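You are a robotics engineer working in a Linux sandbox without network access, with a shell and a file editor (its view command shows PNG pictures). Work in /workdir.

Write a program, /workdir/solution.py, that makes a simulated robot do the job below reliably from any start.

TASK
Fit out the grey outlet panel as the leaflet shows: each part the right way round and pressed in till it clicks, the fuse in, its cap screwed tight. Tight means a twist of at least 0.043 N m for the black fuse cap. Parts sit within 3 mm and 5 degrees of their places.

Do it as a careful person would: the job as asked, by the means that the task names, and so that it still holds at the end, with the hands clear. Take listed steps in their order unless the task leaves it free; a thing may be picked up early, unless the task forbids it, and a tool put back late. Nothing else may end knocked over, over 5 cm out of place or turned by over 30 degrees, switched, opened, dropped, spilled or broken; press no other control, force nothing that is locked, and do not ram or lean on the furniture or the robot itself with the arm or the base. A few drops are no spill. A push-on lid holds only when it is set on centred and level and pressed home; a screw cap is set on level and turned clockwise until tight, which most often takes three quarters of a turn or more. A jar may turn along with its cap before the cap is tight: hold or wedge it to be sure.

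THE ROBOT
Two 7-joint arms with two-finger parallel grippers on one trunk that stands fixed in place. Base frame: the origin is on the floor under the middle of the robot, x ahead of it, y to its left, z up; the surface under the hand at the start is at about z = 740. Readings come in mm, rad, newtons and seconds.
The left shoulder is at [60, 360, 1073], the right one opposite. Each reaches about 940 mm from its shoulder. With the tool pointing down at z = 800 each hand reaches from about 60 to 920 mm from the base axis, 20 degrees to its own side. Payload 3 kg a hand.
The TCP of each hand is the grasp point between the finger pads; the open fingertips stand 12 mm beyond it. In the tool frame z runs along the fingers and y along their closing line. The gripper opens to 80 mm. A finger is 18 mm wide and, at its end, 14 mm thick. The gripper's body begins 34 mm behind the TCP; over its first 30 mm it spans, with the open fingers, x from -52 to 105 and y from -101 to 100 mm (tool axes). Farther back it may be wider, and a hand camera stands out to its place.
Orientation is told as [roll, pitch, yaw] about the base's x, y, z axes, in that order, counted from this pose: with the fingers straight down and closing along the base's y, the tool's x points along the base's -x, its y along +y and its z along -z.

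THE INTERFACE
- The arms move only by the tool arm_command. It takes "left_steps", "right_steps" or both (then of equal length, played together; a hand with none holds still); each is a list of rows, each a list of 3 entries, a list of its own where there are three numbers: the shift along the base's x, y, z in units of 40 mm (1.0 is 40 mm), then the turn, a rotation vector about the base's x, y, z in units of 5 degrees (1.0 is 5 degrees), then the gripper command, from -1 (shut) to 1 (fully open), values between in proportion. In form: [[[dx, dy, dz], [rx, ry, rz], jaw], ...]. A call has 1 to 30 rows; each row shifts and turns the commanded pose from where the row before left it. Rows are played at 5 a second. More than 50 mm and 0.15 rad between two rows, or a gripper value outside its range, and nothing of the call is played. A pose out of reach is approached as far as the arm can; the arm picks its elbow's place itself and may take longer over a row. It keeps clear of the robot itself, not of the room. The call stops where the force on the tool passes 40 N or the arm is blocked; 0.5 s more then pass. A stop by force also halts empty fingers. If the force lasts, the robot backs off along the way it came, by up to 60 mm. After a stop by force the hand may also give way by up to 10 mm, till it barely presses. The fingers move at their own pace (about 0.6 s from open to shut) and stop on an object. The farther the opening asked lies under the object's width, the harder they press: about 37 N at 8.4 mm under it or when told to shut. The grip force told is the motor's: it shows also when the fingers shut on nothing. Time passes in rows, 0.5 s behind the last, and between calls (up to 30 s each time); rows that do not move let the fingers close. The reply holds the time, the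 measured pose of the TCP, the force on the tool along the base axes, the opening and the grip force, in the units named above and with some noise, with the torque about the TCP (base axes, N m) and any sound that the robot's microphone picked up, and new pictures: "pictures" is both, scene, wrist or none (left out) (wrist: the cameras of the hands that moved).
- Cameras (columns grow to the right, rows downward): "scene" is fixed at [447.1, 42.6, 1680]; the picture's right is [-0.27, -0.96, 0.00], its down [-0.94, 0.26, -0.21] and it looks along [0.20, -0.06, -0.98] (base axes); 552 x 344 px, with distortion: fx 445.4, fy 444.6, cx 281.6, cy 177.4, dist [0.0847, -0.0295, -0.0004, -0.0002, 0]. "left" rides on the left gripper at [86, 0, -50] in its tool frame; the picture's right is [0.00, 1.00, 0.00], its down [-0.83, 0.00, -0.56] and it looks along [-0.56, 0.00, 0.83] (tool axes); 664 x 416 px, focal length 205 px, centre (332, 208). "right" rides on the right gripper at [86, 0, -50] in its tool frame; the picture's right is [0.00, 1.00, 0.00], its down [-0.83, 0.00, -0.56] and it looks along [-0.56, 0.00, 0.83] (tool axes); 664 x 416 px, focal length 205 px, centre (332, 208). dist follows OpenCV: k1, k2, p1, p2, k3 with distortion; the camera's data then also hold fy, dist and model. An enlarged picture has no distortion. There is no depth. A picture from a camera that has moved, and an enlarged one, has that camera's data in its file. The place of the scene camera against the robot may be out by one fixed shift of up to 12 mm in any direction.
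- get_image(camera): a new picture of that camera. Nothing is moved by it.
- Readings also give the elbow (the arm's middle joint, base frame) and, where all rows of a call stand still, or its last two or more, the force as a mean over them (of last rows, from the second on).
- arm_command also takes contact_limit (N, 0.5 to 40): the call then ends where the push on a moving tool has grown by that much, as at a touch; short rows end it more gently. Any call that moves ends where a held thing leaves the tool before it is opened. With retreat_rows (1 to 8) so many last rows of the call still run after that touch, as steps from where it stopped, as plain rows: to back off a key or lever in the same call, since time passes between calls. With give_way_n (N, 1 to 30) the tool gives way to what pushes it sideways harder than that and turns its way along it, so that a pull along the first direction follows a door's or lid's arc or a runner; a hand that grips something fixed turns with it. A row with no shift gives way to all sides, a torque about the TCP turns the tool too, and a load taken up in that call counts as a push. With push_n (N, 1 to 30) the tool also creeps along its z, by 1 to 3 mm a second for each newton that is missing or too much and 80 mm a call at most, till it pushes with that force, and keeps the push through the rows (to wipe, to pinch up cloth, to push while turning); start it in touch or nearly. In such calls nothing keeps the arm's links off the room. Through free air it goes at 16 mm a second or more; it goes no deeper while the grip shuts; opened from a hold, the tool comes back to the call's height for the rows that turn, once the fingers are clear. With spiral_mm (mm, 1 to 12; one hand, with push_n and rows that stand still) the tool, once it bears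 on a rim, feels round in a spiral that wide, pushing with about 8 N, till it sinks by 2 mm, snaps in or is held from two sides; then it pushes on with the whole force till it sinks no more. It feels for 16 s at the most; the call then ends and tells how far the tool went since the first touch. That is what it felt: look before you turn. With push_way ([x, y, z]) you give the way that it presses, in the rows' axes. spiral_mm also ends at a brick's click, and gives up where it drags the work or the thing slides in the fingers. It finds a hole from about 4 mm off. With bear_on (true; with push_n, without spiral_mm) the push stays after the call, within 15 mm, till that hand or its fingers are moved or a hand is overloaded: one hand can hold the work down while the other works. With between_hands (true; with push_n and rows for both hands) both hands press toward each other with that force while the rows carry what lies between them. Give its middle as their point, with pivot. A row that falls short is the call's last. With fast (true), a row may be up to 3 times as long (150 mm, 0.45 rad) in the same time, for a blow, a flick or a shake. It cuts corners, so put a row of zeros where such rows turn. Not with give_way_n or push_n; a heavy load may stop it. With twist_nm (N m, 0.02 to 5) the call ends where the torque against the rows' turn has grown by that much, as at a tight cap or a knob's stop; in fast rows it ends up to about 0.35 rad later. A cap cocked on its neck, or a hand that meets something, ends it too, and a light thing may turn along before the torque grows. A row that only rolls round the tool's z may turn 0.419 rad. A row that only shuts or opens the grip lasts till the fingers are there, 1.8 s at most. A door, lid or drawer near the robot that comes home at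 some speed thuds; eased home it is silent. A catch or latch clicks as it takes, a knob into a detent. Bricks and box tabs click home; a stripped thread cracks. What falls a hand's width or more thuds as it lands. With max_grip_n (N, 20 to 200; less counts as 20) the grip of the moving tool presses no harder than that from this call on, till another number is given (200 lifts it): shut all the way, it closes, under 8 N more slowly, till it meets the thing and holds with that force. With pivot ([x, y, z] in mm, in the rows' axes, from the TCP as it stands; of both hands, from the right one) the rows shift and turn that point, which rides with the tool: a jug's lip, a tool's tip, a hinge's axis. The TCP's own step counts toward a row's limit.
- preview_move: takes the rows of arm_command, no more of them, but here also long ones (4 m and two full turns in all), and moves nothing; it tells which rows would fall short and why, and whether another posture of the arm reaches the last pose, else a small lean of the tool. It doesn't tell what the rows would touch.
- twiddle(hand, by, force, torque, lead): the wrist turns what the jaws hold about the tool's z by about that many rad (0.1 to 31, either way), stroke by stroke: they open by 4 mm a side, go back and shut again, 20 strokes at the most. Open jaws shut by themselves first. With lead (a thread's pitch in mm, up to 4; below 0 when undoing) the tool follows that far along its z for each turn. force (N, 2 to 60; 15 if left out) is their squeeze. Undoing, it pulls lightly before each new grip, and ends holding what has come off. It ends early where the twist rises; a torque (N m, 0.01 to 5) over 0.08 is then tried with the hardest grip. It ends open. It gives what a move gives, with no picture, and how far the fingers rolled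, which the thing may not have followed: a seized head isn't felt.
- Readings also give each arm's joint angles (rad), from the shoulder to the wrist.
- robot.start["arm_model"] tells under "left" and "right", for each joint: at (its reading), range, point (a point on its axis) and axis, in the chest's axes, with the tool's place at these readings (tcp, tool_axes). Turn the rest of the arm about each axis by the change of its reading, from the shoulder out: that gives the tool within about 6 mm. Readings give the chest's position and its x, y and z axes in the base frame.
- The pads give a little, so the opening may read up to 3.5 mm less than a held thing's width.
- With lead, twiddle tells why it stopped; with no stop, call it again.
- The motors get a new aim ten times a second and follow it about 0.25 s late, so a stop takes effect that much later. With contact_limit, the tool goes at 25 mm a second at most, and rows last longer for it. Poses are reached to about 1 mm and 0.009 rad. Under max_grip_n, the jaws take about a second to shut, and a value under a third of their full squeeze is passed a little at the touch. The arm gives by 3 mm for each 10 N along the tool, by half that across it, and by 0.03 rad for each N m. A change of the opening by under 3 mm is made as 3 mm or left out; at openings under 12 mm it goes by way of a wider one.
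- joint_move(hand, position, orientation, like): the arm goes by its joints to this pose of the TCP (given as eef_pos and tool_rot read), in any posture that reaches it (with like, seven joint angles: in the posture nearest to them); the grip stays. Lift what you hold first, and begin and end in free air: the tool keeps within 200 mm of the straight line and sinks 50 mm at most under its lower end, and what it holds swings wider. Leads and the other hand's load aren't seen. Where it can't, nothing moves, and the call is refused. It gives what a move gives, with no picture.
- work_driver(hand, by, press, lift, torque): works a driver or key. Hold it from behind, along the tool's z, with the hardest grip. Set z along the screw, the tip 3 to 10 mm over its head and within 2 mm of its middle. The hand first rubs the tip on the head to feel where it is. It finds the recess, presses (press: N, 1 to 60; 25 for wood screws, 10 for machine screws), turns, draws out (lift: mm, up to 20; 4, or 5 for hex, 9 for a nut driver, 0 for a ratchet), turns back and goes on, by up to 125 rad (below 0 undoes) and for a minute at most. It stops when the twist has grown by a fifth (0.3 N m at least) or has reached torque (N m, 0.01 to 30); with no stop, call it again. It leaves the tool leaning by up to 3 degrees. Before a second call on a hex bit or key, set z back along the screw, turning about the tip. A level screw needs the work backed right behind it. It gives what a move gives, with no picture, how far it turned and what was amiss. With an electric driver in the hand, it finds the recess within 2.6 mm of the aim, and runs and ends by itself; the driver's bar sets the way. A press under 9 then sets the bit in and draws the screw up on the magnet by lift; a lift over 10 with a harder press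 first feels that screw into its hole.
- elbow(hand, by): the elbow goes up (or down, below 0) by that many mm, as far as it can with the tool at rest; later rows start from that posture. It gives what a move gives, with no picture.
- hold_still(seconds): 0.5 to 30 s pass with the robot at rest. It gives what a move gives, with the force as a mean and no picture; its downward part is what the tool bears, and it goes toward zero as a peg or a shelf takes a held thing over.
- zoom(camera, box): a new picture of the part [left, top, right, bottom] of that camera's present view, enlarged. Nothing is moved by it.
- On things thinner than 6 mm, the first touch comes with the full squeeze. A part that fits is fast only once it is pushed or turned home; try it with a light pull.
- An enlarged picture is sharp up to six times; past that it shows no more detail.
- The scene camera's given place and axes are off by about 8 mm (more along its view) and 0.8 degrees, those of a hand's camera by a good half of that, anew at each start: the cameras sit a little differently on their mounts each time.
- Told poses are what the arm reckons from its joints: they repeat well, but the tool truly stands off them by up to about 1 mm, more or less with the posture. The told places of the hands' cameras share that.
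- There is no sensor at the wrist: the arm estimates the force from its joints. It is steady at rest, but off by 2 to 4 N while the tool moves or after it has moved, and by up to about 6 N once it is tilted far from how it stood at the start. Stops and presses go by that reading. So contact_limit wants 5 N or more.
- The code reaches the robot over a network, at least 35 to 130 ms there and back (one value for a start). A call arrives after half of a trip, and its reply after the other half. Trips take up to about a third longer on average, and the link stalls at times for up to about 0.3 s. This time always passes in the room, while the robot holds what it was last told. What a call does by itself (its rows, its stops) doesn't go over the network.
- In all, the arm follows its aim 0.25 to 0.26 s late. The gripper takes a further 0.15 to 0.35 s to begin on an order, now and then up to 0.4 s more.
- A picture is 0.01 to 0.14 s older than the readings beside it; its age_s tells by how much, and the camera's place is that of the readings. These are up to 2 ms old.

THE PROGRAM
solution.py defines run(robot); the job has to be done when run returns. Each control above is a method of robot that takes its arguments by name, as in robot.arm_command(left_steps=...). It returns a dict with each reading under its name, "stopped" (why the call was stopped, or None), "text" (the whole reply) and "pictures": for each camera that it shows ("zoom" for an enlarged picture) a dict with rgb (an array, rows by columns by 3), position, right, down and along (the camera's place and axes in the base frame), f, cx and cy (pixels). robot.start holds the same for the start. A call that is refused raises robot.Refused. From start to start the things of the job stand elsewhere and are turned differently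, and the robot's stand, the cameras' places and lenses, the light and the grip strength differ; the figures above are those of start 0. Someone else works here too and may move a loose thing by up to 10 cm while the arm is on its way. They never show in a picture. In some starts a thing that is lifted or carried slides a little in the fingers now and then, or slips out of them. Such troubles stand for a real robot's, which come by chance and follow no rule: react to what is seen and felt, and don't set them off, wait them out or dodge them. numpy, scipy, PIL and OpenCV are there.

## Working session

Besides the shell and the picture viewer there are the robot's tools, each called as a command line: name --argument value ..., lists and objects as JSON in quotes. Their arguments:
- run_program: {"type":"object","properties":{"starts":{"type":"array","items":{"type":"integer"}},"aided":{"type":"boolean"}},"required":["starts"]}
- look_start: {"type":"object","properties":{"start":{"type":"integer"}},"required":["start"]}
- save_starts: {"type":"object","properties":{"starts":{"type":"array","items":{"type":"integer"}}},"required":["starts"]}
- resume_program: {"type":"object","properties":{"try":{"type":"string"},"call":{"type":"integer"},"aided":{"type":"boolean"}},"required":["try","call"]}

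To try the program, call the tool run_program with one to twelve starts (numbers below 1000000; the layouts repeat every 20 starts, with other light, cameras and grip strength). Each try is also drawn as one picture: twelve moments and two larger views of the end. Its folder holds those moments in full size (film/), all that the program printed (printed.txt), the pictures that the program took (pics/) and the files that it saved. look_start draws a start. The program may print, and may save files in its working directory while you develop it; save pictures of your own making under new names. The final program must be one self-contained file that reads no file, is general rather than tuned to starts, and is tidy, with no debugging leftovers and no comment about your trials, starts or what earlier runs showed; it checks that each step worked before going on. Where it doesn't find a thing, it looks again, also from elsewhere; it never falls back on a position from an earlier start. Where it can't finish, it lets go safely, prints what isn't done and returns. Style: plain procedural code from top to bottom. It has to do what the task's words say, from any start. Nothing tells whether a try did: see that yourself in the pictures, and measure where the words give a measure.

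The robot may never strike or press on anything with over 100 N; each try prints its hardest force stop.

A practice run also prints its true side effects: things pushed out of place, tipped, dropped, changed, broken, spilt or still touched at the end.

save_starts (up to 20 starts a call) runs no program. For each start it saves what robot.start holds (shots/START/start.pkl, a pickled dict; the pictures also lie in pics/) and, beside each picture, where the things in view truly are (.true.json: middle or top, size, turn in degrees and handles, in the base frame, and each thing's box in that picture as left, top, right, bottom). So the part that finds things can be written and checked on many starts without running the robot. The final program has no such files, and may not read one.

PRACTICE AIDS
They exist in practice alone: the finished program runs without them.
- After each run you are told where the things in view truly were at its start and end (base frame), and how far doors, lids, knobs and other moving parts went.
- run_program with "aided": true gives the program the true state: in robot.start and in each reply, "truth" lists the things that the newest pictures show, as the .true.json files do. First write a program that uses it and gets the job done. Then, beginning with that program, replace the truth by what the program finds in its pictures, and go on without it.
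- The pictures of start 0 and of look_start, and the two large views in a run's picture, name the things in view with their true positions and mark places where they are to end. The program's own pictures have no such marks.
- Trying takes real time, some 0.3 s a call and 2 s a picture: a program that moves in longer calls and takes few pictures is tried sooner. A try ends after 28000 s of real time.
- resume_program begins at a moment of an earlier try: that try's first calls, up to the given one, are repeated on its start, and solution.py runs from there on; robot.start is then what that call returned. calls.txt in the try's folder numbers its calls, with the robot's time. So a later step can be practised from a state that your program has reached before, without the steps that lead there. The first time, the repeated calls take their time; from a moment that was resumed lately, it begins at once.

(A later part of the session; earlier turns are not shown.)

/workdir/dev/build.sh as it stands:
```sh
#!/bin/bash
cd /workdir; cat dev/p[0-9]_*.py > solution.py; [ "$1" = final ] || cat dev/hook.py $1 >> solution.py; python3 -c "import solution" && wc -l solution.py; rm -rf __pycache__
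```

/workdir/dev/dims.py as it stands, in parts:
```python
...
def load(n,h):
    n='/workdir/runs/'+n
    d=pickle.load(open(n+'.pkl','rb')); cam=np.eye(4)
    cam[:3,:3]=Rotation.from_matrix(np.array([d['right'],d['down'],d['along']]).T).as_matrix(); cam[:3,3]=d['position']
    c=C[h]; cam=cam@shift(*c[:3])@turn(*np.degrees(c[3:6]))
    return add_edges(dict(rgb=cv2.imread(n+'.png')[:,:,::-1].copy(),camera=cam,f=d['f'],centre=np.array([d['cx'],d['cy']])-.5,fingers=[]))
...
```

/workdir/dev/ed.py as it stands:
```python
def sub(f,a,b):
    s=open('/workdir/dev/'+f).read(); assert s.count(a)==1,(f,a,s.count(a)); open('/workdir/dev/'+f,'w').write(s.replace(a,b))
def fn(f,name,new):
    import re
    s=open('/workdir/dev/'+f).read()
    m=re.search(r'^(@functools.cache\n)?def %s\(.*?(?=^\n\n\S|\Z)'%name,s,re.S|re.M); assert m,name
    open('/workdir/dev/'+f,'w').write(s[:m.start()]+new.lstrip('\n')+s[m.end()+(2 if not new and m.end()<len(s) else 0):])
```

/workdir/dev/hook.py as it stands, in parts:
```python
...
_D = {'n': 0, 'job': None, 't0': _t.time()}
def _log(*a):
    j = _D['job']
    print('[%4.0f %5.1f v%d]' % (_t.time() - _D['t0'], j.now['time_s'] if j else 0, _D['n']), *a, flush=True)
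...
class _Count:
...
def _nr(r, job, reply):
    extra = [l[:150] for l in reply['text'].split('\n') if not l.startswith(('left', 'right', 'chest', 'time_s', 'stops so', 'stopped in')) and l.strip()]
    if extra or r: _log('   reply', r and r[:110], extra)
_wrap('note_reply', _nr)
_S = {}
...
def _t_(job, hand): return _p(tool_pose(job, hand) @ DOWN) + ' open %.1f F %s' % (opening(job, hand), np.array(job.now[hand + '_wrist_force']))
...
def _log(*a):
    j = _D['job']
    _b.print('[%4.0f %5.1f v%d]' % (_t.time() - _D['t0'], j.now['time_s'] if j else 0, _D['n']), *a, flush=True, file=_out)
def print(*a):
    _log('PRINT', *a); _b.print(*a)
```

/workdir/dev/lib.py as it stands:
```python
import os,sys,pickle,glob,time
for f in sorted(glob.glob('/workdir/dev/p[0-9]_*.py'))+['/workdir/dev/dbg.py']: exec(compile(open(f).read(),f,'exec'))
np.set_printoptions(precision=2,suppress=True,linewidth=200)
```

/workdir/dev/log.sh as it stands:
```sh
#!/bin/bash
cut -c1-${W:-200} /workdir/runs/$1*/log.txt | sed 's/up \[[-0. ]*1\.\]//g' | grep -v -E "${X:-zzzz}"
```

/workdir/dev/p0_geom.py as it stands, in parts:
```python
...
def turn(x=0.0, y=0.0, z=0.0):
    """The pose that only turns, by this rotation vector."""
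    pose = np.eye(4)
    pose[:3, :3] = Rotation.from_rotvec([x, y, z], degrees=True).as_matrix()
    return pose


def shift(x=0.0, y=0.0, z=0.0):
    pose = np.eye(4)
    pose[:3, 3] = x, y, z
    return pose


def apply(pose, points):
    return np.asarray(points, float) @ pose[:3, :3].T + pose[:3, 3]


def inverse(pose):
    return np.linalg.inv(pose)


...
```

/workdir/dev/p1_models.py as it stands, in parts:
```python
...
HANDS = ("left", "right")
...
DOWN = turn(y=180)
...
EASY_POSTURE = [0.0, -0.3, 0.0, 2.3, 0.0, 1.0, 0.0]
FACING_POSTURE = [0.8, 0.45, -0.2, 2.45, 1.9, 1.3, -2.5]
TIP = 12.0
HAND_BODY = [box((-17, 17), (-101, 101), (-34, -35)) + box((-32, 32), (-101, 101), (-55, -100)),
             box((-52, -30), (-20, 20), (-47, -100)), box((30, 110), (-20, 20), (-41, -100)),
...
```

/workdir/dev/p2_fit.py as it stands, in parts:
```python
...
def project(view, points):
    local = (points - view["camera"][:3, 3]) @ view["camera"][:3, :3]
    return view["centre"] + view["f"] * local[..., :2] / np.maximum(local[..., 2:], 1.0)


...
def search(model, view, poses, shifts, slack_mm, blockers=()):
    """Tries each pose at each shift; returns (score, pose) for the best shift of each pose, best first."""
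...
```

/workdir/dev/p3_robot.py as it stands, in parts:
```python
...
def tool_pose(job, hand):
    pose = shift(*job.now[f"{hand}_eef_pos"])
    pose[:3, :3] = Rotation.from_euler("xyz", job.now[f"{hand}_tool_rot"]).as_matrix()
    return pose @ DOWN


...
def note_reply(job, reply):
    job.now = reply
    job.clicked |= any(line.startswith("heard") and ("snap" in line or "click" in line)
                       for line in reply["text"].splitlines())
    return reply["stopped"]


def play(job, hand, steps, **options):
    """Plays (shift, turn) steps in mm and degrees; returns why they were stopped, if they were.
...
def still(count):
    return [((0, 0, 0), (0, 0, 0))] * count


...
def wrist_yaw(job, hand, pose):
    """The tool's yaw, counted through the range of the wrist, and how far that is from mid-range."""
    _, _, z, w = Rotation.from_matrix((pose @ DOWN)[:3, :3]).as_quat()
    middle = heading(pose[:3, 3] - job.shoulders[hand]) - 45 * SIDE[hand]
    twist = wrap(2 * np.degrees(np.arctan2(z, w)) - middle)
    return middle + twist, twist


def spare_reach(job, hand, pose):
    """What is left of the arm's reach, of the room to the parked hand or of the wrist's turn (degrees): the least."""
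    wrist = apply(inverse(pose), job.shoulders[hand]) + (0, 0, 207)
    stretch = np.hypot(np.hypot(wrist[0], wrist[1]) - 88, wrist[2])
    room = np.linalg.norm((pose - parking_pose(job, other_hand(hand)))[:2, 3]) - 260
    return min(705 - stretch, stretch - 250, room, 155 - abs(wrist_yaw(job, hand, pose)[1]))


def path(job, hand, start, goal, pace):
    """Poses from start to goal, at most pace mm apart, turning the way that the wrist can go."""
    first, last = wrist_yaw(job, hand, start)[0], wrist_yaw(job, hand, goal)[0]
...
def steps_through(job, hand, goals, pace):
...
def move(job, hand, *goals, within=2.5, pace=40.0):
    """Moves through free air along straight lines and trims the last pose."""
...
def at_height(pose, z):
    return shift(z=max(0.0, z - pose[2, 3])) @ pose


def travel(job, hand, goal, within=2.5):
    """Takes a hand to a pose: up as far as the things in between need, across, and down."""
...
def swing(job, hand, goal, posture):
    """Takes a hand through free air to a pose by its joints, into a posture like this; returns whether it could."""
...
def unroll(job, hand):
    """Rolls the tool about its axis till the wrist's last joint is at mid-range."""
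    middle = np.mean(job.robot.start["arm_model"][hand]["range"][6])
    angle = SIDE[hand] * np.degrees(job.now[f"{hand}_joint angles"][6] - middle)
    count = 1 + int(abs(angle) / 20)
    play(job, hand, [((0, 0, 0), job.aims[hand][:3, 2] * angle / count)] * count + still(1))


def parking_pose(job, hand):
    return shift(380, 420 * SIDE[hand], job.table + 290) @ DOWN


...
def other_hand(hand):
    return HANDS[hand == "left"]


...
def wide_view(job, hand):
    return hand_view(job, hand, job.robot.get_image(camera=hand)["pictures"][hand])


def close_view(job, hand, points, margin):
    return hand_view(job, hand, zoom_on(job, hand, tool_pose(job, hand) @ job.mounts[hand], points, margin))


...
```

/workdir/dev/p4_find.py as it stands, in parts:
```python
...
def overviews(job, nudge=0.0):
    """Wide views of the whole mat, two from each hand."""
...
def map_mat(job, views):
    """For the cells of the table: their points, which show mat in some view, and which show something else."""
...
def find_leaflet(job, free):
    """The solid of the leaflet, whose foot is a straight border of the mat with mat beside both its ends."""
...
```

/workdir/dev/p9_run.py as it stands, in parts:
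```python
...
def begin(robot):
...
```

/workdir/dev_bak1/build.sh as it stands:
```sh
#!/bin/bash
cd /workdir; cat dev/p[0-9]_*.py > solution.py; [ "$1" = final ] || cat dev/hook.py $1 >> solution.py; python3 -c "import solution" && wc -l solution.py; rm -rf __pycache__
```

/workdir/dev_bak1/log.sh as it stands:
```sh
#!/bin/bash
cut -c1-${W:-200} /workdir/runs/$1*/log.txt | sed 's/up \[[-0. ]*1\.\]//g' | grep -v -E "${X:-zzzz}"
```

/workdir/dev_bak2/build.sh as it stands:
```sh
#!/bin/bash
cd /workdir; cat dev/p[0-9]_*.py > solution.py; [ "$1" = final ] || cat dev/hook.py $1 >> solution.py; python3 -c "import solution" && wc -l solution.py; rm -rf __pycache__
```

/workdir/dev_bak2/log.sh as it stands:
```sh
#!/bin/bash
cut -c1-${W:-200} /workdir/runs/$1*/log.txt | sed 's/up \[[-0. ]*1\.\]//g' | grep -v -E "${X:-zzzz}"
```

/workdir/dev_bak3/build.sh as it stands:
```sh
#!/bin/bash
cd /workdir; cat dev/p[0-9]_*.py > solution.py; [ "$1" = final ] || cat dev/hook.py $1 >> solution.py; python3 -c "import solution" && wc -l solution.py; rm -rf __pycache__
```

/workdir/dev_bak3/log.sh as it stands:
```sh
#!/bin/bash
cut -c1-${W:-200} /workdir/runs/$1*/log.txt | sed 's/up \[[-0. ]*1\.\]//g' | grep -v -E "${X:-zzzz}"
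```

```bash
cd /workdir; W=170 dev/log.sh 029_start2 | tail -80
```

```text
[ 373 703.0 v0] STEP 6 fuse cap call 411
[ 375 709.8 v0] unwound left [0.752, -1.025, -0.874, 2.745, -0.749, 1.3, 0.442] [0.234, -0.724, -0.417, 2.794, -0.318, 1.049, 0.073]
[ 376 709.8 v1] grasp fuse cap right fit (464.5 -139.6 759.6 yaw 14.7 ) open 33 gap 30.9 reach 96
[ 378 713.4 v2] again 0.83 (464.7 -139.7 739.9 yaw -0.5 ) was (464.5 -139.6 739.6 yaw -0.3 )
[ 381 720.1 v2] closed (464.9 -139.9 760.2 yaw 14.7 ) open 16.3 F [-0.1  1.1  0.4] grip (-0.1 0.0 -20.2 yaw -15.2 )
[ 383 721.7 v3] grip 0.93 (-0.2 1.3 -20.8 yaw -15.2 )
[ 385 724.8 v3] CHAOS drop seat fuse cap (559.0 -118.4 788.3 yaw -15.2 )
[ 387 729.7 v3] PRINT The fuse cap: chaos
[ 393 741.7 v4] panel 0.93 right (580.4 -68.9 775.3 yaw 0.1 )
[ 393 741.7 v5] height fuse cap None 0.25
[ 403 763.9 v9] leaflet [[763.0, -248.0, 740.0], [954.0, -273.0, 1005.0], [954.0, -273.0, 740.0], [817.0, 168.0, 740.0], [1009.0, 143.0, 1005.0], [1009.0, 143.0, 740.0]]
[ 407 769.2 v10] changed [array([ 559.28, -125.14,  775.66])]
[ 413 774.8 v12] locate [ 559.28 -125.14  775.66] fuse cap 0.93 (559.8 -117.8 783.3 yaw 27.4 up [-0.2  -0.52  0.83])
[ 413 774.8 v12] grasp fuse cap right fit (556.3 -126.9 800.7 yaw 72.9 up [-0.16 -0.41  0.9 ]) open 33 gap 9.1 reach 153
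[ 416 782.2 v13] again 0.84 (559.7 -117.3 783.6 yaw 26.3 up [-0.21 -0.51  0.83]) was (559.8 -117.8 783.3 yaw 27.4 up [-0.2  -0.52  0.83])
[ 419 788.9 v13] closed (556.6 -125.8 800.5 yaw 71.9 up [-0.17 -0.41  0.9 ]) open 17.0 F [-0.3  0.6  1.4] grip (1.1 -0.1 -19.4 yaw -40.4 up [-0.13  0.01  0.99])
[ 421 790.5 v14] grip 0.94 (0.4 1.0 -19.3 yaw -40.4 up [-0.12  0.01  0.99])
[ 424 795.5 v14] CHAOS drop panel fuse cap (564.4 -107.8 815.1 yaw -40.1 )
[ 426 800.1 v14] PRINT The fuse cap: chaos
[ 431 811.6 v15] panel 0.91 right (580.4 -69.1 775.7 yaw 0.1 )
[ 432 811.6 v16] height fuse cap None 0.36
[ 441 831.5 v20] leaflet [[763.0, -248.0, 740.0], [954.0, -273.0, 1005.0], [954.0, -273.0, 740.0], [817.0, 168.0, 740.0], [1009.0, 143.0, 1005.0], [1009.0, 143.0, 740.0]]
[ 445 836.6 v21] changed [array([569.79, -99.39, 775.66])]
[ 450 842.2 v23] locate [569.79 -99.39 775.66] fuse cap 0.94 (571.1 -98.8 792.3 yaw 119.7 up [ 0.01  0.   -1.  ])
[ 451 842.2 v23] grasp fuse cap right pass (571.2 -98.8 798.8 yaw 29.7 ) open 31 gap 4.4 reach 113
[ 453 847.9 v24] again 0.87 (570.0 -98.7 792.7 yaw 118.4 up [ 0.01  0.   -1.  ]) was (571.1 -98.8 792.3 yaw 119.7 up [ 0.01  0.   -1.  ])
[ 456 854.5 v24] closed (570.9 -98.8 799.1 yaw 28.2 ) open 16.7 F [-0.1  2.2  1. ] grip (-0.8 0.0 -6.3 yaw 90.2 up [ 0.01 -0.   -1.  ])
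[ 458 856.1 v25] grip 0.95 (-0.4 1.2 -7.1 yaw 90.2 up [-0.   -0.03 -1.  ])
[ 462 863.5 v26] grip 0.97 (-0.3 1.3 -7.2 yaw 90.2 up [-0.   -0.03 -1.  ])
[ 471 877.4 v27] closed (451.6 26.6 924.8 yaw -100.2 up [0.04 1.   0.01]) open 16.7 F [-1.2  5.5  5.1] grip (0.2 0.0 -20.0 yaw -90.6 )
[ 478 886.2 v28] grip 0.91 (-0.3 -0.5 -19.6 yaw -90.6 )
[ 486 895.7 v28] CHAOS drop side fuse cap (482.6 169.3 820.3 yaw -90.6 up [ 0.86 -0.01  0.5 ])
[ 488 900.2 v28] PRINT The fuse cap: chaos
[ 493 912.0 v29] panel 0.94 right (580.2 -68.9 775.2 yaw 0.1 )
[ 494 912.0 v30] height fuse cap None 0.31
[ 503 932.4 v34] leaflet [[763.0, -248.0, 740.0], [954.0, -273.0, 1005.0], [954.0, -273.0, 740.0], [817.0, 168.0, 740.0], [1009.0, 143.0, 1005.0], [1009.0, 143.0, 740.0]]
[ 509 940.7 v35] identify [460. 151. 740.] 3 9 0.86 fuse cap (468.2 151.5 748.9 yaw 88.0 up [-1.    0.04  0.  ])
[ 509 940.7 v35] grasp fuse cap left pass (471.7 151.4 754.2 yaw 177.9 ) open 33 gap 36.0 reach 45
[ 512 947.6 v36] again 0.90 (468.5 152.1 749.0 yaw 88.3 up [-1.    0.04  0.  ]) was (468.2 151.5 748.9 yaw 88.0 up [-1.    0.04  0.  ])
[ 515 954.3 v36] closed (472.2 151.5 753.6 yaw 177.9 up [-0.   -0.01  1.  ]) open 16.0 F [2.9 0.3 3.9] grip (3.5 0.0 -4.5 yaw -88.5 up [ 1. -0.  0.])
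[ 516 955.9 v37] grip 0.83 (4.7 -0.5 -4.6 yaw -89.0 up [ 1. -0.  0.])
[ 522 963.0 v38] grip 0.85 (4.9 -0.5 -4.7 yaw -88.6 up [ 1. -0.  0.])
[ 531 976.4 v39] closed (450.5 -21.9 876.1 yaw 90.4 up [ 0.01 -0.7   0.71]) open 16.7 F [-1.6  0.6  1.2] grip (0.1 -0.0 -19.9 yaw 174.1 )
[ 537 984.2 v40] grip 0.89 (1.1 0.8 -21.1 yaw 174.1 up [0.01 0.01 1.  ])
[ 541 989.1 v41] grip 0.84 (1.2 0.8 -21.3 yaw 174.0 up [0.03 0.02 1.  ])
[ 542 989.1 v42] panel 0.94 right (580.7 -69.0 775.4 yaw 0.1 )
[ 547 995.7 v42] inserted (557.7 -119.3 803.0 yaw 0.4 up [-0.03 -0.02  1.  ]) open 16.7 F [0.9 0.2 2.1] part-seat [-0.21 -0.3   3.26]
[ 612 1069.3 v42]    reply None ['fingers rolled: 17.628', 'strokes: 7']
[ 629 1091.8 v42]    reply the twist at the wrist rose to the torque asked for ['fingers rolled: 1.117', 'strokes: 3', 'stopped: the twist at the wrist rose to the torque
[ 638 1103.7 v42]    reply the twist at the wrist rose to the torque asked for ['fingers rolled: 0.035', 'strokes: 2', 'stopped: the twist at the wrist rose to the torque
[ 640 1108.0 v43] panel 0.93 right (579.8 -69.1 775.3 yaw 0.3 )
[ 641 1108.0 v44] height fuse cap -0.31 0.74
```

```bash
cd /workdir; cat dev/x_probe.py; python3 - <<'EOF'
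import pickle
s=pickle.load(open('/workdir/runs/027_start2/step6.pkl','rb'))[1]
for h in ('left','right'): print(h, s['arm_model'][h]['range'])
EOF
```

```text
def run(robot):
    job = begin(robot); job.panel = shift(630,-70,776)
    def show(tag, hand):
        _log(tag, hand, _t_(job, hand)[:22], job.now[hand+'_joint angles'], job.now[hand+'_elbow'])
    for tilt, giver, x, y in ((42,'right',460,0),(48,'left',400,80),(45,'right',520,90),(90,'left',460,0),(90,'right',400,-80),(90,'right',520,80)):
          try:
            taker, side = other_hand(giver), SIDE[giver]
            for h in HANDS: park(job, h)
            job.jaws[giver] = 12
            travel(job, giver, shift(600, 200*side, 850) @ turn(z=50*side) @ DOWN)
            giving = turn(x=-side * tilt) @ turn(z=-side * 90) @ DOWN
            lowest = apply(giving, hand_shape(0)["corners"])[:, 2].min()
            giving = shift(x, y, 740 + 100 - lowest) @ giving
            _log('--- tilt', tilt, giver, x, y)
            travel(job, giver, shift(*giving[:3, 3]) @ turn(z=-side * 90) @ DOWN); show('there', giver)
            _log(swing(job, giver, giving, FACING_POSTURE)); show('giving', giver)
            taking = shift(0, -side*32, 0) @ shift(*giving[:3, 3]) @ turn(x=side * tilt) @ turn(z=side * 90) @ DOWN
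            job.jaws[taker] = 30
            _log(swing(job, taker, taking @ shift(z=-130), FACING_POSTURE)); show('pre', taker)
            move(job, taker, taking @ shift(z=-10)); show('taking', taker)
            move(job, giver, giving @ shift(z=-110)); show('back', giver); park(job, giver); show('parked', giver)
            travel(job, taker, shift(610, 118*side, 860) @ DOWN); show('panel', taker)
          except Trouble as e:
            for h in HANDS: show('fail', h)
            free_hands(job)
left [[-2.86234, 2.86234], [-1.72788, 1.72788], [-2.86234, 2.86234], [0.10472, 3.03687], [-2.86234, 2.86234], [-0.57596, 3.12414], [-3.64774, 2.07694]]
right [[-2.86234, 2.86234], [-1.72788, 1.72788], [-2.86234, 2.86234], [0.10472, 3.03687], [-2.86234, 2.86234], [-0.57596, 3.12414], [-3.64774, 2.07694]]
```

```bash
cd /workdir; cat > dev/x_stuck.py <<'EOF'

def run(robot):
    state, start, n = pickle.load(open('/workdir/runs/027_start2/step6.pkl', 'rb'))
    now = robot.start
    job = SimpleNamespace(**state); job.robot = _Count(robot); job.robot.start = start; _D['job'] = job; job.now = now
    job.jaws['right'] = 0
    for h in HANDS: job.aims[h] = tool_pose(job, h)
    def show(tag, hand='right'):
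        _log(tag, hand, _t_(job, hand), job.now[hand+'_joint angles'], job.now[hand+'_elbow'])
    show('start')
    unroll(job, 'right'); show('unrolled'); _log(job.now['text'])
    goal = shift(569, -109, 857) @ DOWN
    for k in range(3):
        play(job, 'right', steps_through(job, 'right', [goal], 25) + still(1)); show('moved'); _log(job.now['text'][:600])
    for by in (300, -300):
        try:
            note_reply(job, robot.elbow(hand='right', by=by)); job.aims['right'] = tool_pose(job, 'right'); show('elbow'); _log(job.now['text'][:300])
        except robot.Refused as e: _log('refused', e)
        play(job, 'right', steps_through(job, 'right', [goal], 25) + still(1)); show('moved')
EOF
dev/build.sh dev/x_stuck.py
```

```text
1592 solution.py
```

resume_program --try "027_start2" --call 461

```text
start 2: the program ran to its end; ended at 806 s after 8 calls; force stops 0; side effects: op cap is still touched; picture: runs/030_start2/film.png
truly, at the start (base frame, mm): white cartridge fuse middle [625.0, -312.0, 760.0], turned 90.0 degrees; black mains outlet middle [671.0, 82.0, 752.0], turned 131.0 degrees; black mains outlet middle [461.0, -36.0, 752.0], turned -65.0 degrees; grey usb module middle [678.0, 225.0, 752.0], turned 21.0 degrees; red rocker middle [660.0, -43.0, 754.0], turned 163.0 degrees; black fuse socket middle [677.0, -155.0, 749.0], turned 147.0 degrees; black fuse cap middle [465.0, -140.0, 748.0], turned -97.0 degrees; grey outlet panel middle [580.0, -70.0, 775.0], turned -90.0 degrees; leaflet middle [890.0, -54.0, 873.0], turned -97.0 degrees
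truly, at the end (base frame, mm): white cartridge fuse middle [559.0, -118.0, 776.0], turned -153.0 degrees; black mains outlet middle [563.0, -67.0, 768.0], turned -90.0 degrees; black mains outlet middle [597.0, -68.0, 768.0], turned -90.0 degrees; grey usb module middle [580.0, -17.0, 768.0], turned -90.0 degrees; red rocker middle [594.0, -119.0, 771.0], turned -90.0 degrees; black fuse socket middle [559.0, -118.0, 768.0], turned -112.0 degrees; black fuse cap middle [553.0, -121.0, 848.0], turned -3.0 degrees; grey outlet panel middle [580.0, -69.0, 775.0], turned -90.0 degrees; leaflet middle [890.0, -54.0, 873.0], turned -97.0 degrees
```

```bash
cd /workdir; cat runs/030_start2/log.txt | cut -c1-330
```

```text
[  53 797.2 v0] start right (548.3 -120.6 852.8 yaw -56.0 up [-0.4  -0.17  0.9 ]) open 17.0 F [ 0.6  0.9 -0.5] [1.045, 0.586, -0.829, 2.147, -1.766, -0.424, -3.032] [222.9, -198.9, 1306.0]
[  55 799.4 v0] unrolled right (547.6 -121.5 852.7 yaw 174.3 up [-0.4  -0.16  0.9 ]) open 17.0 F [ 0.4  1.  -0.3] [1.056, 0.585, -0.838, 2.155, -1.754, -0.422, -0.803] [222.0, -198.0, 1305.9]
[  55 799.4 v0] time_s: 799.4
left_eef_pos: [380.6, 420.1, 1029.1]
left_tool_rot: [0.0, -0.003, 0.005]
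left_wrist_force: [3.1, 1.5, 2.4]
left_torque: [-0.35, 0.42, -0.06]
left_opening: 79.9
left_grip_force: 0.1
left_joint angles: [0.232, -0.723, -0.417, 2.794, -0.316, 1.044, 0.079]
left_elbow: [-80.9, 428.0, 1360.0]
right_eef_pos: [547.6, -121.5, 852.7]
right_tool_rot: [-0.204, 0.398, 3.042]
right_wrist_force: [0.4, 1.0, -0.3]
right_torque: [-0.49, -0.04, -0.01]
right_opening: 17.0
right_grip_force: 35.9
right_joint angles: [1.056, 0.585, -0.838, 2.155, -1.754, -0.422, -0.803]
right_elbow: [222.0, -198.0, 1305.9]
right joints allow a turn about the tool's z of: [2.967, -3.84]
chest position: [0.1, 0.1, 1073.2]
chest axes: [[1.0, -0.0001, -0.0001], [0.0001, 1.0, -0.0001], [0.0001, 0.0001, 1.0]]
[  57 801.4 v0] moved right (552.0 -119.1 855.4 yaw 134.9 up [-0.33  0.1   0.94]) open 17.0 F [ 0.1  0.4 -0.3] [1.044, 0.721, -0.648, 1.735, -2.866, -0.567, 1.122] [232.8, -162.0, 1266.8]
[  57 801.4 v0] time_s: 801.4
left_eef_pos: [380.5, 420.0, 1029.2]
left_tool_rot: [0.0, -0.003, 0.005]
left_wrist_force: [1.5, 1.2, 1.6]
left_torque: [-0.31, 0.24, -0.11]
left_opening: 79.9
left_grip_force: 0.1
left_joint angles: [0.232, -0.723, -0.417, 2.794, -0.316, 1.044, 0.077]
left_elbow: [-80.9, 428.0, 1360.0]
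right_eef_pos: [552.0, -119.1, 855.4]
right_tool_rot: [-0.169, 0.311, 2.355]
right_wrist_force: [0.1, 0.4, -0.3]
right_torque: [-0.36, -0.13, -0.13]
right_opening: 17.0
right_grip_force: 36.2
right_joint angles: [1.044, 0.721, -0.648, 1.735, -2.866, -0.567, 1.122]
right_elbow: [232.8, -162.0, 1266
[  58 802.2 v0] moved right (550.9 -119.9 856.4 yaw 133.8 up [-0.33  0.09  0.94]) open 17.0 F [-0.1  0.3 -0.4] [1.045, 0.716, -0.651, 1.744, -2.859, -0.567, 1.131] [231.9, -163.1, 1268.9]
[  58 802.2 v0] time_s: 802.2
left_eef_pos: [380.5, 420.0, 1029.2]
left_tool_rot: [0.0, -0.003, 0.005]
left_wrist_force: [1.4, 1.4, 1.8]
left_torque: [-0.32, 0.24, -0.13]
left_opening: 79.9
left_grip_force: 0.1
left_joint angles: [0.232, -0.723, -0.417, 2.794, -0.316, 1.044, 0.077]
left_elbow: [-80.9, 428.0, 1360.0]
right_eef_pos: [550.9, -119.9, 856.4]
right_tool_rot: [-0.176, 0.304, 2.336]
right_wrist_force: [-0.1, 0.3, -0.4]
right_torque: [-0.3, -0.15, -0.16]
right_opening: 17.0
right_grip_force: 36.4
right_joint angles: [1.045, 0.716, -0.651, 1.744, -2.859, -0.567, 1.131]
right_elbow: [231.9, -163.1, 1268
[  59 803.0 v0] moved right (550.9 -119.8 857.4 yaw 132.8 up [-0.33  0.1   0.94]) open 17.0 F [-0.4  0.1 -0.5] [1.054, 0.721, -0.661, 1.738, -2.855, -0.574, 1.147] [231.0, -161.0, 1267.2]
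[  59 803.0 v0] time_s: 803.0
left_eef_pos: [380.5, 420.1, 1029.2]
left_tool_rot: [0.0, -0.003, 0.005]
left_wrist_force: [1.5, 1.7, 1.7]
left_torque: [-0.34, 0.25, -0.13]
left_opening: 79.9
left_grip_force: 0.1
left_joint angles: [0.232, -0.723, -0.417, 2.794, -0.316, 1.044, 0.077]
left_elbow: [-80.9, 428.0, 1360.0]
right_eef_pos: [550.9, -119.8, 857.4]
right_tool_rot: [-0.176, 0.303, 2.318]
right_wrist_force: [-0.4, 0.1, -0.5]
right_torque: [-0.35, -0.16, -0.11]
right_opening: 17.0
right_grip_force: 36.0
right_joint angles: [1.054, 0.721, -0.661, 1.738, -2.855, -0.574, 1.147]
right_elbow: [231.0, -161.0, 126
[  59 803.9 v0] elbow right (550.9 -119.9 857.5 yaw 132.8 up [-0.33  0.1   0.94]) open 17.0 F [-0.2  0.1 -0.5] [1.054, 0.721, -0.661, 1.738, -2.855, -0.574, 1.148] [231.0, -161.0, 1267.2]
[  59 803.9 v0] time_s: 803.9
left_eef_pos: [380.5, 420.0, 1029.2]
left_tool_rot: [0.0, -0.003, 0.005]
left_wrist_force: [1.6, 1.6, 1.7]
left_torque: [-0.34, 0.26, -0.12]
left_opening: 79.9
left_grip_force: 0.0
left_joint angles: [0.232, -0.723, -0.417, 2.794, -0.316, 1.044, 0.077]
left_elbow: [-80.9, 428.0, 1360.0
[  60 804.6 v0] moved right (550.6 -120.2 858.7 yaw 131.2 up [-0.33  0.1   0.94]) open 17.0 F [-0.5 -0.2 -0.5] [1.058, 0.719, -0.668, 1.74, -2.845, -0.579, 1.164] [230.9, -161.0, 1267.9]
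[  60 805.5 v0] elbow right (550.5 -120.2 858.6 yaw 131.3 up [-0.33  0.1   0.94]) open 17.0 F [-0.5 -0.3 -0.4] [1.058, 0.719, -0.668, 1.74, -2.845, -0.578, 1.164] [230.9, -161.0, 1267.9]
[  60 805.5 v0] time_s: 805.5
left_eef_pos: [380.6, 420.0, 1029.2]
left_tool_rot: [0.0, -0.003, 0.005]
left_wrist_force: [1.5, 1.7, 1.6]
left_torque: [-0.33, 0.24, -0.13]
left_opening: 79.9
left_grip_force: 0.1
left_joint angles: [0.232, -0.723, -0.417, 2.794, -0.316, 1.044, 0.079]
left_elbow: [-80.9, 428.0, 1360.0
[  61 806.3 v0] moved right (549.3 -120.4 859.3 yaw 130.1 up [-0.33  0.1   0.94]) open 17.0 F [-0.4 -0.3  0. ] [1.07, 0.714, -0.679, 1.754, -2.84, -0.567, 1.18] [228.0, -161.0, 1270.1]
```

```bash
cd /workdir; python3 - <<'EOF'
s=open('dev/x_stuck.py').read()
i=s.index("    for by in (300, -300):")
s=s[:i].replace("; _log(job.now['text'][:600])","").replace("; _log(job.now['text'])","")+'''    with suppress(Trouble): move(job, 'right', shift(z=120) @ tool_pose(job, 'right'), within=30)
    show('raised')
    here = tool_pose(job, 'right')
    for name, goal in (('park', parking_pose(job, 'right')), ('same', here), ('upright', shift(*here[:3, 3]) @ DOWN), ('upright yaw', shift(*here[:3, 3]) @ turn(z=130) @ DOWN), ('higher', shift(z=100) @ here), ('park', parking_pose(job, 'right'))):
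        _log(name, swing(job, 'right', goal, EASY_POSTURE)); show(name)
'''
open('dev/x_stuck.py','w').write(s)
EOF
dev/build.sh dev/x_stuck.py
```

```text
1592 solution.py
```

resume_program --try "027_start2" --call 461

```text
start 2: the program ran to its end; ended at 807 s after 14 calls; force stops 0; side effects: op cap is still touched; picture: runs/031_start2/film.png
truly, at the start (base frame, mm): white cartridge fuse middle [625.0, -312.0, 760.0], turned 90.0 degrees; black mains outlet middle [671.0, 82.0, 752.0], turned 131.0 degrees; black mains outlet middle [461.0, -36.0, 752.0], turned -65.0 degrees; grey usb module middle [678.0, 225.0, 752.0], turned 21.0 degrees; red rocker middle [660.0, -43.0, 754.0], turned 163.0 degrees; black fuse socket middle [677.0, -155.0, 749.0], turned 147.0 degrees; black fuse cap middle [465.0, -140.0, 748.0], turned -97.0 degrees; grey outlet panel middle [580.0, -70.0, 775.0], turned -90.0 degrees; leaflet middle [890.0, -54.0, 873.0], turned -97.0 degrees
truly, at the end (base frame, mm): white cartridge fuse middle [559.0, -118.0, 776.0], turned -153.0 degrees; black mains outlet middle [563.0, -67.0, 768.0], turned -90.0 degrees; black mains outlet middle [597.0, -68.0, 768.0], turned -90.0 degrees; grey usb module middle [580.0, -17.0, 768.0], turned -90.0 degrees; red rocker middle [594.0, -119.0, 771.0], turned -90.0 degrees; black fuse socket middle [559.0, -118.0, 768.0], turned -112.0 degrees; black fuse cap middle [554.0, -121.0, 854.0], turned 0.0 degrees; grey outlet panel middle [580.0, -69.0, 775.0], turned -90.0 degrees; leaflet middle [890.0, -54.0, 873.0], turned -97.0 degrees
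```

```bash
cd /workdir; cat runs/031_start2/log.txt | cut -c1-330
```

```text
[   1 797.2 v0] start right (548.3 -120.6 852.8 yaw -56.0 up [-0.4  -0.17  0.9 ]) open 17.0 F [ 0.6  0.9 -0.5] [1.045, 0.586, -0.829, 2.147, -1.766, -0.424, -3.032] [222.9, -198.9, 1306.0]
[   3 799.4 v0] unrolled right (547.6 -121.5 852.7 yaw 174.3 up [-0.4  -0.16  0.9 ]) open 17.0 F [ 0.4  1.  -0.3] [1.056, 0.585, -0.838, 2.155, -1.754, -0.422, -0.803] [222.0, -198.0, 1305.9]
[   5 801.4 v0] moved right (552.1 -119.5 855.2 yaw 135.1 up [-0.33  0.09  0.94]) open 17.0 F [ 0.   0.4 -0.4] [1.047, 0.723, -0.654, 1.737, -2.852, -0.569, 1.105] [232.8, -162.0, 1266.8]
[   6 802.2 v0] moved right (551.3 -118.7 856.1 yaw 133.6 up [-0.33  0.1   0.94]) open 17.0 F [ 0.2  0.2 -0.4] [1.054, 0.726, -0.665, 1.737, -2.841, -0.576, 1.124] [231.9, -161.1, 1265.9]
[   7 803.0 v0] moved right (550.1 -120.2 857.1 yaw 132.5 up [-0.33  0.09  0.94]) open 17.0 F [ 0.   0.2 -0.3] [1.056, 0.719, -0.668, 1.745, -2.836, -0.574, 1.133] [231.0, -161.0, 1268.2]
[   9 806.1 v0] TROUBLE in move the right hand cannot get to [ 550. -120.  977.] ['(380.5 420.0 1029.3 yaw 0.3 up [-0. -0.  1.]) open 79.9 F [2.  0.5 2. ]', '(549.9 -121.1 865.5 yaw 132.4 up [-0.33  0.09  0.94]) open 17.0 F [-0.7  0.7 -1.5]']
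[   9 806.1 v0] raised right (549.9 -121.1 865.5 yaw 132.4 up [-0.33  0.09  0.94]) open 17.0 F [-0.7  0.7 -1.5] [1.072, 0.703, -0.686, 1.754, -2.843, -0.576, 1.136] [226.9, -163.0, 1273.1]
[   9 806.1 v0] REFUSED joint_move it found no way there; nothing moved
[   9 806.1 v0] park False
[   9 806.1 v0] park right (549.9 -121.1 865.5 yaw 132.4 up [-0.33  0.09  0.94]) open 17.0 F [-0.7  0.7 -1.5] [1.072, 0.703, -0.686, 1.754, -2.843, -0.576, 1.136] [226.9, -163.0, 1273.1]
[  10 806.1 v0] REFUSED joint_move it found no way there; nothing moved
[  10 806.1 v0] same False
[  10 806.1 v0] same right (549.9 -121.1 865.5 yaw 132.4 up [-0.33  0.09  0.94]) open 17.0 F [-0.7  0.7 -1.5] [1.072, 0.703, -0.686, 1.754, -2.843, -0.576, 1.136] [226.9, -163.0, 1273.1]
[  10 806.1 v0] REFUSED joint_move it found no way there; nothing moved
[  10 806.1 v0] upright False
[  10 806.1 v0] upright right (549.9 -121.1 865.5 yaw 132.4 up [-0.33  0.09  0.94]) open 17.0 F [-0.7  0.7 -1.5] [1.072, 0.703, -0.686, 1.754, -2.843, -0.576, 1.136] [226.9, -163.0, 1273.1]
[  10 806.1 v0] REFUSED joint_move it found no way there; nothing moved
[  10 806.1 v0] upright yaw False
[  10 806.1 v0] upright yaw right (549.9 -121.1 865.5 yaw 132.4 up [-0.33  0.09  0.94]) open 17.0 F [-0.7  0.7 -1.5] [1.072, 0.703, -0.686, 1.754, -2.843, -0.576, 1.136] [226.9, -163.0, 1273.1]
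[  10 806.1 v0] REFUSED joint_move it found no way there; nothing moved
[  10 806.1 v0] higher False
[  10 806.1 v0] higher right (549.9 -121.1 865.5 yaw 132.4 up [-0.33  0.09  0.94]) open 17.0 F [-0.7  0.7 -1.5] [1.072, 0.703, -0.686, 1.754, -2.843, -0.576, 1.136] [226.9, -163.0, 1273.1]
[  11 806.1 v0] REFUSED joint_move it found no way there; nothing moved
[  11 806.1 v0] park False
[  11 806.1 v0] park right (549.9 -121.1 865.5 yaw 132.4 up [-0.33  0.09  0.94]) open 17.0 F [-0.7  0.7 -1.5] [1.072, 0.703, -0.686, 1.754, -2.843, -0.576, 1.136] [226.9, -163.0, 1273.1]
```

```bash
cd /workdir; python3 - <<'EOF'
s=open('dev/x_stuck.py').read()
i=s.index("    unroll(job, 'right'); show('unrolled')")
s=s[:i]+'''    with suppress(Trouble): move(job, 'right', at_height(tool_pose(job, 'right'), 920), within=30)
    show('raised')
    here = tool_pose(job, 'right')
    for name, goal in (('upright', shift(*here[:3, 3]) @ DOWN), ('same', here),  ('park', parking_pose(job, 'right'))):
        _log(name, swing(job, 'right', goal, EASY_POSTURE)); show(name)
'''
open('dev/x_stuck.py','w').write(s)
s=open('dev/hook.py').read()
s=s.replace("""    if extra or r: _log('   reply'""","""    for h in HANDS:
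        q = reply[h + '_joint angles']
        if q[5] < 0.12 and np.abs(np.array(q) - _S.get('q' + h, 0)).max() > 0.15: _S['q' + h] = np.array(q); _log('   WRIST', h, q, _t_(job, h)[:60])
    if extra or r: _log('   reply'""")
open('dev/hook.py','w').write(s)
EOF
dev/build.sh dev/x_stuck.py
```

```text
1591 solution.py
```

resume_program --try "027_start2" --call 461

```text
start 2: the program ran to its end; ended at 799 s after 4 calls; force stops 0; side effects: op cap is still touched; picture: runs/032_start2/film.png
truly, at the start (base frame, mm): white cartridge fuse middle [625.0, -312.0, 760.0], turned 90.0 degrees; black mains outlet middle [671.0, 82.0, 752.0], turned 131.0 degrees; black mains outlet middle [461.0, -36.0, 752.0], turned -65.0 degrees; grey usb module middle [678.0, 225.0, 752.0], turned 21.0 degrees; red rocker middle [660.0, -43.0, 754.0], turned 163.0 degrees; black fuse socket middle [677.0, -155.0, 749.0], turned 147.0 degrees; black fuse cap middle [465.0, -140.0, 748.0], turned -97.0 degrees; grey outlet panel middle [580.0, -70.0, 775.0], turned -90.0 degrees; leaflet middle [890.0, -54.0, 873.0], turned -97.0 degrees
truly, at the end (base frame, mm): white cartridge fuse middle [559.0, -118.0, 776.0], turned -153.0 degrees; black mains outlet middle [563.0, -67.0, 768.0], turned -90.0 degrees; black mains outlet middle [597.0, -68.0, 768.0], turned -90.0 degrees; grey usb module middle [580.0, -17.0, 768.0], turned -90.0 degrees; red rocker middle [594.0, -119.0, 771.0], turned -90.0 degrees; black fuse socket middle [559.0, -118.0, 768.0], turned -112.0 degrees; black fuse cap middle [553.0, -120.0, 910.0], turned 167.0 degrees; grey outlet panel middle [580.0, -69.0, 775.0], turned -90.0 degrees; leaflet middle [890.0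, -54.0, 873.0], turned -97.0 degrees
```

```bash
cd /workdir; cat runs/032_start2/log.txt | cut -c1-330; grep -n "EASY_POSTURE" dev/p*.py
```

```text
[   1 797.2 v0] start right (548.3 -120.6 852.8 yaw -56.0 up [-0.4  -0.17  0.9 ]) open 17.0 F [ 0.6  0.9 -0.5] [1.045, 0.586, -0.829, 2.147, -1.766, -0.424, -3.032] [222.9, -198.9, 1306.0]
[   3 798.3 v0]    WRIST right [1.197, 0.529, -0.993, 2.044, -2.122, -0.531, -2.649] (547.8 -121.5 919.7 yaw -56.0 up [-0.4  -0.17  0.9 ]) open 1
[   3 798.3 v0] raised right (547.8 -121.5 919.7 yaw -56.0 up [-0.4  -0.17  0.9 ]) open 17.0 F [-0.2  1.   0.1] [1.197, 0.529, -0.993, 2.044, -2.122, -0.531, -2.649] [197.0, -201.0, 1323.0]
[   3 798.3 v0] REFUSED joint_move it found no way there; nothing moved
[   3 798.3 v0] upright False
[   3 798.3 v0] upright right (547.8 -121.5 919.7 yaw -56.0 up [-0.4  -0.17  0.9 ]) open 17.0 F [-0.2  1.   0.1] [1.197, 0.529, -0.993, 2.044, -2.122, -0.531, -2.649] [197.0, -201.0, 1323.0]
[   3 798.3 v0] REFUSED joint_move it found no way there; nothing moved
[   3 798.3 v0] same False
[   3 798.3 v0] same right (547.8 -121.5 919.7 yaw -56.0 up [-0.4  -0.17  0.9 ]) open 17.0 F [-0.2  1.   0.1] [1.197, 0.529, -0.993, 2.044, -2.122, -0.531, -2.649] [197.0, -201.0, 1323.0]
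[   3 798.3 v0] REFUSED joint_move it found no way there; nothing moved
[   3 798.3 v0] park False
[   3 798.3 v0] park right (547.8 -121.5 919.7 yaw -56.0 up [-0.4  -0.17  0.9 ]) open 17.0 F [-0.2  1.   0.1] [1.197, 0.529, -0.993, 2.044, -2.122, -0.531, -2.649] [197.0, -201.0, 1323.0]
dev/p1_models.py:58:EASY_POSTURE = [0.0, -0.3, 0.0, 2.3, 0.0, 1.0, 0.0]
dev/p3_robot.py:222:        swing(job, hand, goal, EASY_POSTURE)
dev/p5_handle.py:245:    swing(job, giver, parking_pose(job, giver), EASY_POSTURE)
```

```bash
cd /workdir; cat > /tmp/e.py <<'EOF'
exec(open('/workdir/dev/ed.py').read())
fn('p3_robot.py','spare_reach','''
def spare_reach(job, hand, pose):
    """The least of the margins that an arm has at a pose: in reach, in the wrist's bend and turn, to the other hand."""
    x, y, z = apply(inverse(pose), job.shoulders[hand]) + (0, 0, WRIST_BACK)
    stretch = np.hypot(np.hypot(x, y) - WRIST_ASIDE, z)
    forearm = np.arccos(min(1.0, (stretch ** 2 + FOREARM ** 2 - UPPER_ARM ** 2) / (2 * stretch * FOREARM)))
    bend = np.degrees(np.arccos(-z / stretch) - forearm) - FOREARM_KINK
    room = np.linalg.norm((pose - parking_pose(job, other_hand(hand)))[:2, 3]) - 260
    return min(705 - stretch, stretch - 250, 8 * (bend + 3), 155 - abs(wrist_yaw(job, hand, pose)[1]), room)
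''')
sub('p1_models.py','TIP = 12.0\n','UPPER_ARM, FOREARM, FOREARM_KINK, WRIST_ASIDE, WRIST_BACK, TIP = 327.0, 393.0, 12.0, 88.0, 207.0, 12.0\n')
EOF
python3 /tmp/e.py; cat > /tmp/t.py <<'EOF'
exec(open('/workdir/dev/lib.py').read())
state,start,n=pickle.load(open('/workdir/runs/027_start2/step6.pkl','rb')); job=SimpleNamespace(**state)
def P(p,up,yaw=0):
    up=np.array(up)/np.linalg.norm(up); r=np.cross((0,0,1),up); a=np.degrees(np.arcsin(np.linalg.norm(r)))
    return shift(*p)@turn(*(r/(np.linalg.norm(r)+1e-9)*a))@turn(z=yaw)@DOWN
for name,h,p in (('stuck','right',P((549,-122,801),(-.39,-.17,.91),25)),('ok','right',P((556,-126,800),(-.17,-.41,.9),72)),('start','left',P((512.8,231.3,1072),(0,0,1))),('near','left',P((450,300,755),(0,0,1))),('near','left',P((400,330,755),(0,0,1))),('near','left',P((450,120,755),(0,0,1))),('near','left',P((360,200,755),(0,0,1)))):
    print(name, spare_reach(job,h,p))
import re
for f in sorted(glob.glob('/workdir/runs/02[0-4]*/log.txt')+glob.glob('/workdir/runs/017*/log.txt')):
    for l in open(f):
        m=re.search(r'grasp (.*) (left|right) (\w+) \((\S+) (\S+) (\S+) yaw (\S+) up \[(.*?)\].*reach (\S+)',l)
        if m:
            p=P([float(v) for v in m.group(4,5,6)],[float(v) for v in m.group(8).split()],float(m.group(7)))
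            r=spare_reach(job,m.group(2),p)
            if min(r,60)<min(float(m.group(9)),60)-3: print(f[14:26],l.strip()[16:],round(r))
EOF
python3 /tmp/t.py
```

```text
stuck -87.54345098731643
ok 14.101713835796005
start 94.13318302959217
near 63.64775860557546
near 16.686365403580254
near 78.39249775375112
near 15.479743324530645
017_start8/l  grasp rocker left fit (440.0 -150.0 767.9 yaw -0.1 up [-0.  0.  1.]) open 47 gap 44.9 reach 57 17
023_start13/  grasp USB module right pass (495.9 246.1 755.2 yaw 115.6 up [ 0. -0.  1.]) open 38 gap 36.7 reach 37 -51
023_start14/ ] grasp rocker left fit (410.2 -292.3 768.1 yaw 32.8 up [-0. -0.  1.]) open 47 gap 96.7 reach 15 -129
023_start14/ ] grasp rocker left fit (410.3 -292.4 768.2 yaw 32.9 up [-0. -0.  1.]) open 47 gap 96.5 reach 15 -129
023_start14/ ] grasp rocker left fit (410.2 -292.5 768.4 yaw 33.0 up [-0. -0.  1.]) open 47 gap 96.6 reach 15 -129
023_start14/ ] grasp rocker left fit (410.4 -292.3 768.1 yaw 32.8 up [-0. -0.  1.]) open 47 gap 96.4 reach 15 -129
023_start14/ ] grasp rocker left fit (410.5 -292.4 768.1 yaw 32.8 up [-0. -0.  1.]) open 47 gap 96.5 reach 15 -129
023_start14/ ] grasp rocker left fit (410.5 -292.5 768.0 yaw 32.9 up [-0. -0.  1.]) open 47 gap 96.4 reach 15 -129
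023_start14/ 4] grasp rocker left fit (410.4 -292.3 768.4 yaw 33.1 up [-0. -0.  1.]) open 47 gap 96.2 reach 15 -129
023_start14/ 9] grasp rocker left fit (410.3 -292.4 768.5 yaw 33.0 up [-0. -0.  1.]) open 47 gap 96.4 reach 15 -129
023_start14/ 7] grasp rocker left fit (409.5 -292.5 769.6 yaw 33.1 up [-0. -0.  1.]) open 47 gap 97.1 reach 15 -129
023_start14/ 2] grasp rocker left fit (410.4 -292.4 768.1 yaw 32.9 up [-0. -0.  1.]) open 47 gap 96.5 reach 15 -129
```

```bash
cd /workdir; ls shots | tr '\n' ' '; ls shots/3/pics; python3 -c "
import json;d=json.load(open('/workdir/shots/3/pics/000_scene.true.json'));print(json.dumps(d)[:2500])"; ls view | head -50
```

```text
0 1 10 11 12 13 14 15 16 17 18 19 2 3 4 5 6 7 8 9 000_left.json
000_left.png
000_left.true.json
000_right.json
000_right.png
000_right.true.json
000_scene.json
000_scene.png
000_scene.true.json
{"time_s": 0.0, "things": [{"name": "white cartridge fuse", "centre": [625.0, -262.0, 760.0], "size": [6.0, 6.0, 32.0], "yaw": 90.0, "tilt": 0, "foot_top_z": [744.0, 776.0]}, {"name": "black mains outlet", "centre": [555.0, 183.0, 752.0], "size": [46.0, 26.0, 24.0], "yaw": 102.0, "tilt": 0, "foot_top_z": [740.0, 764.0], "box": [213, 155, 232, 168]}, {"name": "black mains outlet", "centre": [654.0, 349.0, 752.0], "size": [46.0, 26.0, 24.0], "yaw": -24.0, "tilt": 0, "foot_top_z": [740.0, 764.0]}, {"name": "grey usb module", "centre": [674.0, 21.0, 752.0], "size": [24.0, 28.0, 24.0], "yaw": 151.0, "tilt": 0, "foot_top_z": [740.0, 764.0], "box": [285, 113, 299, 128]}, {"name": "red rocker", "centre": [724.0, -140.0, 754.0], "size": [25.0, 32.0, 29.0], "yaw": 2.0, "tilt": 0, "foot_top_z": [740.0, 769.0], "box": [352, 100, 365, 112]}, {"name": "black fuse socket", "centre": [632.0, -343.0, 749.0], "size": [19.0, 19.0,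 36.0], "yaw": -176.0, "tilt": 84, "foot_top_z": [737.0, 760.0], "box": [434, 140, 443, 156]}, {"name": "black fuse cap", "centre": [513.0, -164.0, 748.0], "size": [18.0, 18.0, 17.0], "yaw": 11.0, "tilt": 0, "foot_top_z": [740.0, 757.0], "box": [359, 186, 368, 194]}, {"name": "grey outlet panel", "centre": [580.0, -20.0, 775.0], "size": [150.0, 80.0, 2.0], "yaw": -90.0, "tilt": 0, "foot_top_z": [774.0, 776.0], "box": [274, 138, 339, 176]}]}
cap.png
fuse.png
leaf.png
m.png
m2.png
mains.png
parts.png
rocker.png
scenes0.png
scenes1.png
socket.png
usb.png
```

```bash
cd /workdir; cat > dev/x_leaf.py <<'EOF'

def run(robot):
    job = begin(robot); job.mounts = dict(job.told_mounts)
    views = overviews(job)
    _, free, _ = map_mat(job, views)
    leaf = find_leaflet(job, free); c = leaf['corners']
    mid = c[[0, 1, 3, 4]].mean(axis=0)
    hand = 'right'
    travel(job, hand, shift(mid[0] - 290, min(mid[1], 60), 1000) @ turn(y=-45) @ DOWN, within=30)
    pic = wide_view(job, hand)
    v = close_view(job, hand, c[[0, 1, 3, 4]], 5)
    src = project(v, c[[4, 1, 0, 3]]).astype(np.float32)
    H = cv2.getPerspectiveTransform(src, np.float32([[0, 0], [640, 0], [640, 500], [0, 500]]))
    cv2.imwrite('leaf.png', cv2.warpPerspective(v['rgb'][:, :, ::-1], H, (640, 500)))
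EOF
dev/build.sh dev/x_leaf.py
```

```text
1592 solution.py
```

run_program --starts '[1,2]'

```text
start 1: the program ran to its end; ended at 23 s after 15 calls; force stops 0; side effects: none; picture: runs/033_start1/film.png
truly, at the start (base frame, mm): white cartridge fuse middle [675.0, -212.0, 760.0], turned 90.0 degrees; black mains outlet middle [618.0, 268.0, 752.0], turned 124.0 degrees; black mains outlet middle [821.0, 327.0, 752.0], turned -16.0 degrees; grey usb module middle [624.0, 164.0, 752.0], turned 162.0 degrees; red rocker middle [537.0, -42.0, 754.0], turned -77.0 degrees; black fuse socket middle [696.0, -245.0, 748.0], turned -46.0 degrees; black fuse cap middle [567.0, -241.0, 748.0], turned 44.0 degrees; grey outlet panel middle [630.0, 30.0, 775.0], turned -90.0 degrees
truly, at the end (base frame, mm): white cartridge fuse middle [675.0, -212.0, 760.0], turned 90.0 degrees; black mains outlet middle [618.0, 268.0, 752.0], turned 124.0 degrees; black mains outlet middle [821.0, 327.0, 752.0], turned -16.0 degrees; grey usb module middle [624.0, 164.0, 752.0], turned 162.0 degrees; red rocker middle [537.0, -42.0, 754.0], turned -77.0 degrees; black fuse socket middle [696.0, -245.0, 748.0], turned -46.0 degrees; black fuse cap middle [567.0, -241.0, 748.0], turned 44.0 degrees; grey outlet panel middle [630.0, 30.0, 775.0], turned -90.0 degrees; leaflet middle [902.0, -63.0, 873.0], turned -98.0 degrees

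start 2: the program ran to its end; ended at 22 s after 15 calls; force stops 0; side effects: none; picture: runs/033_start2/film.png
truly, at the start (base frame, mm): white cartridge fuse middle [625.0, -312.0, 760.0], turned 90.0 degrees; black mains outlet middle [671.0, 82.0, 752.0], turned 131.0 degrees; black mains outlet middle [461.0, -36.0, 752.0], turned -65.0 degrees; grey usb module middle [678.0, 225.0, 752.0], turned 21.0 degrees; red rocker middle [660.0, -43.0, 754.0], turned 163.0 degrees; black fuse socket middle [677.0, -155.0, 749.0], turned 147.0 degrees; black fuse cap middle [465.0, -140.0, 748.0], turned -97.0 degrees; grey outlet panel middle [580.0, -70.0, 775.0], turned -90.0 degrees; leaflet middle [890.0, -54.0, 873.0], turned -97.0 degrees
truly, at the end (base frame, mm): white cartridge fuse middle [625.0, -312.0, 760.0], turned 90.0 degrees; black mains outlet middle [671.0, 82.0, 752.0], turned 131.0 degrees; black mains outlet middle [461.0, -36.0, 752.0], turned -65.0 degrees; grey usb module middle [678.0, 225.0, 752.0], turned 21.0 degrees; red rocker middle [660.0, -43.0, 754.0], turned 163.0 degrees; black fuse socket middle [677.0, -155.0, 749.0], turned 147.0 degrees; black fuse cap middle [465.0, -140.0, 748.0], turned -97.0 degrees; grey outlet panel middle [580.0, -70.0, 775.0], turned -90.0 degrees; leaflet middle [890.0, -54.0, 873.0], turned -97.0 degrees
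```

```bash
cd /workdir; python3 -c "
import cv2,numpy as np
cv2.imwrite('view/m.png',np.hstack([cv2.imread('runs/033_start%d/leaf.png'%s) for s in (1,2)]))"
```

```text
(no output)
```

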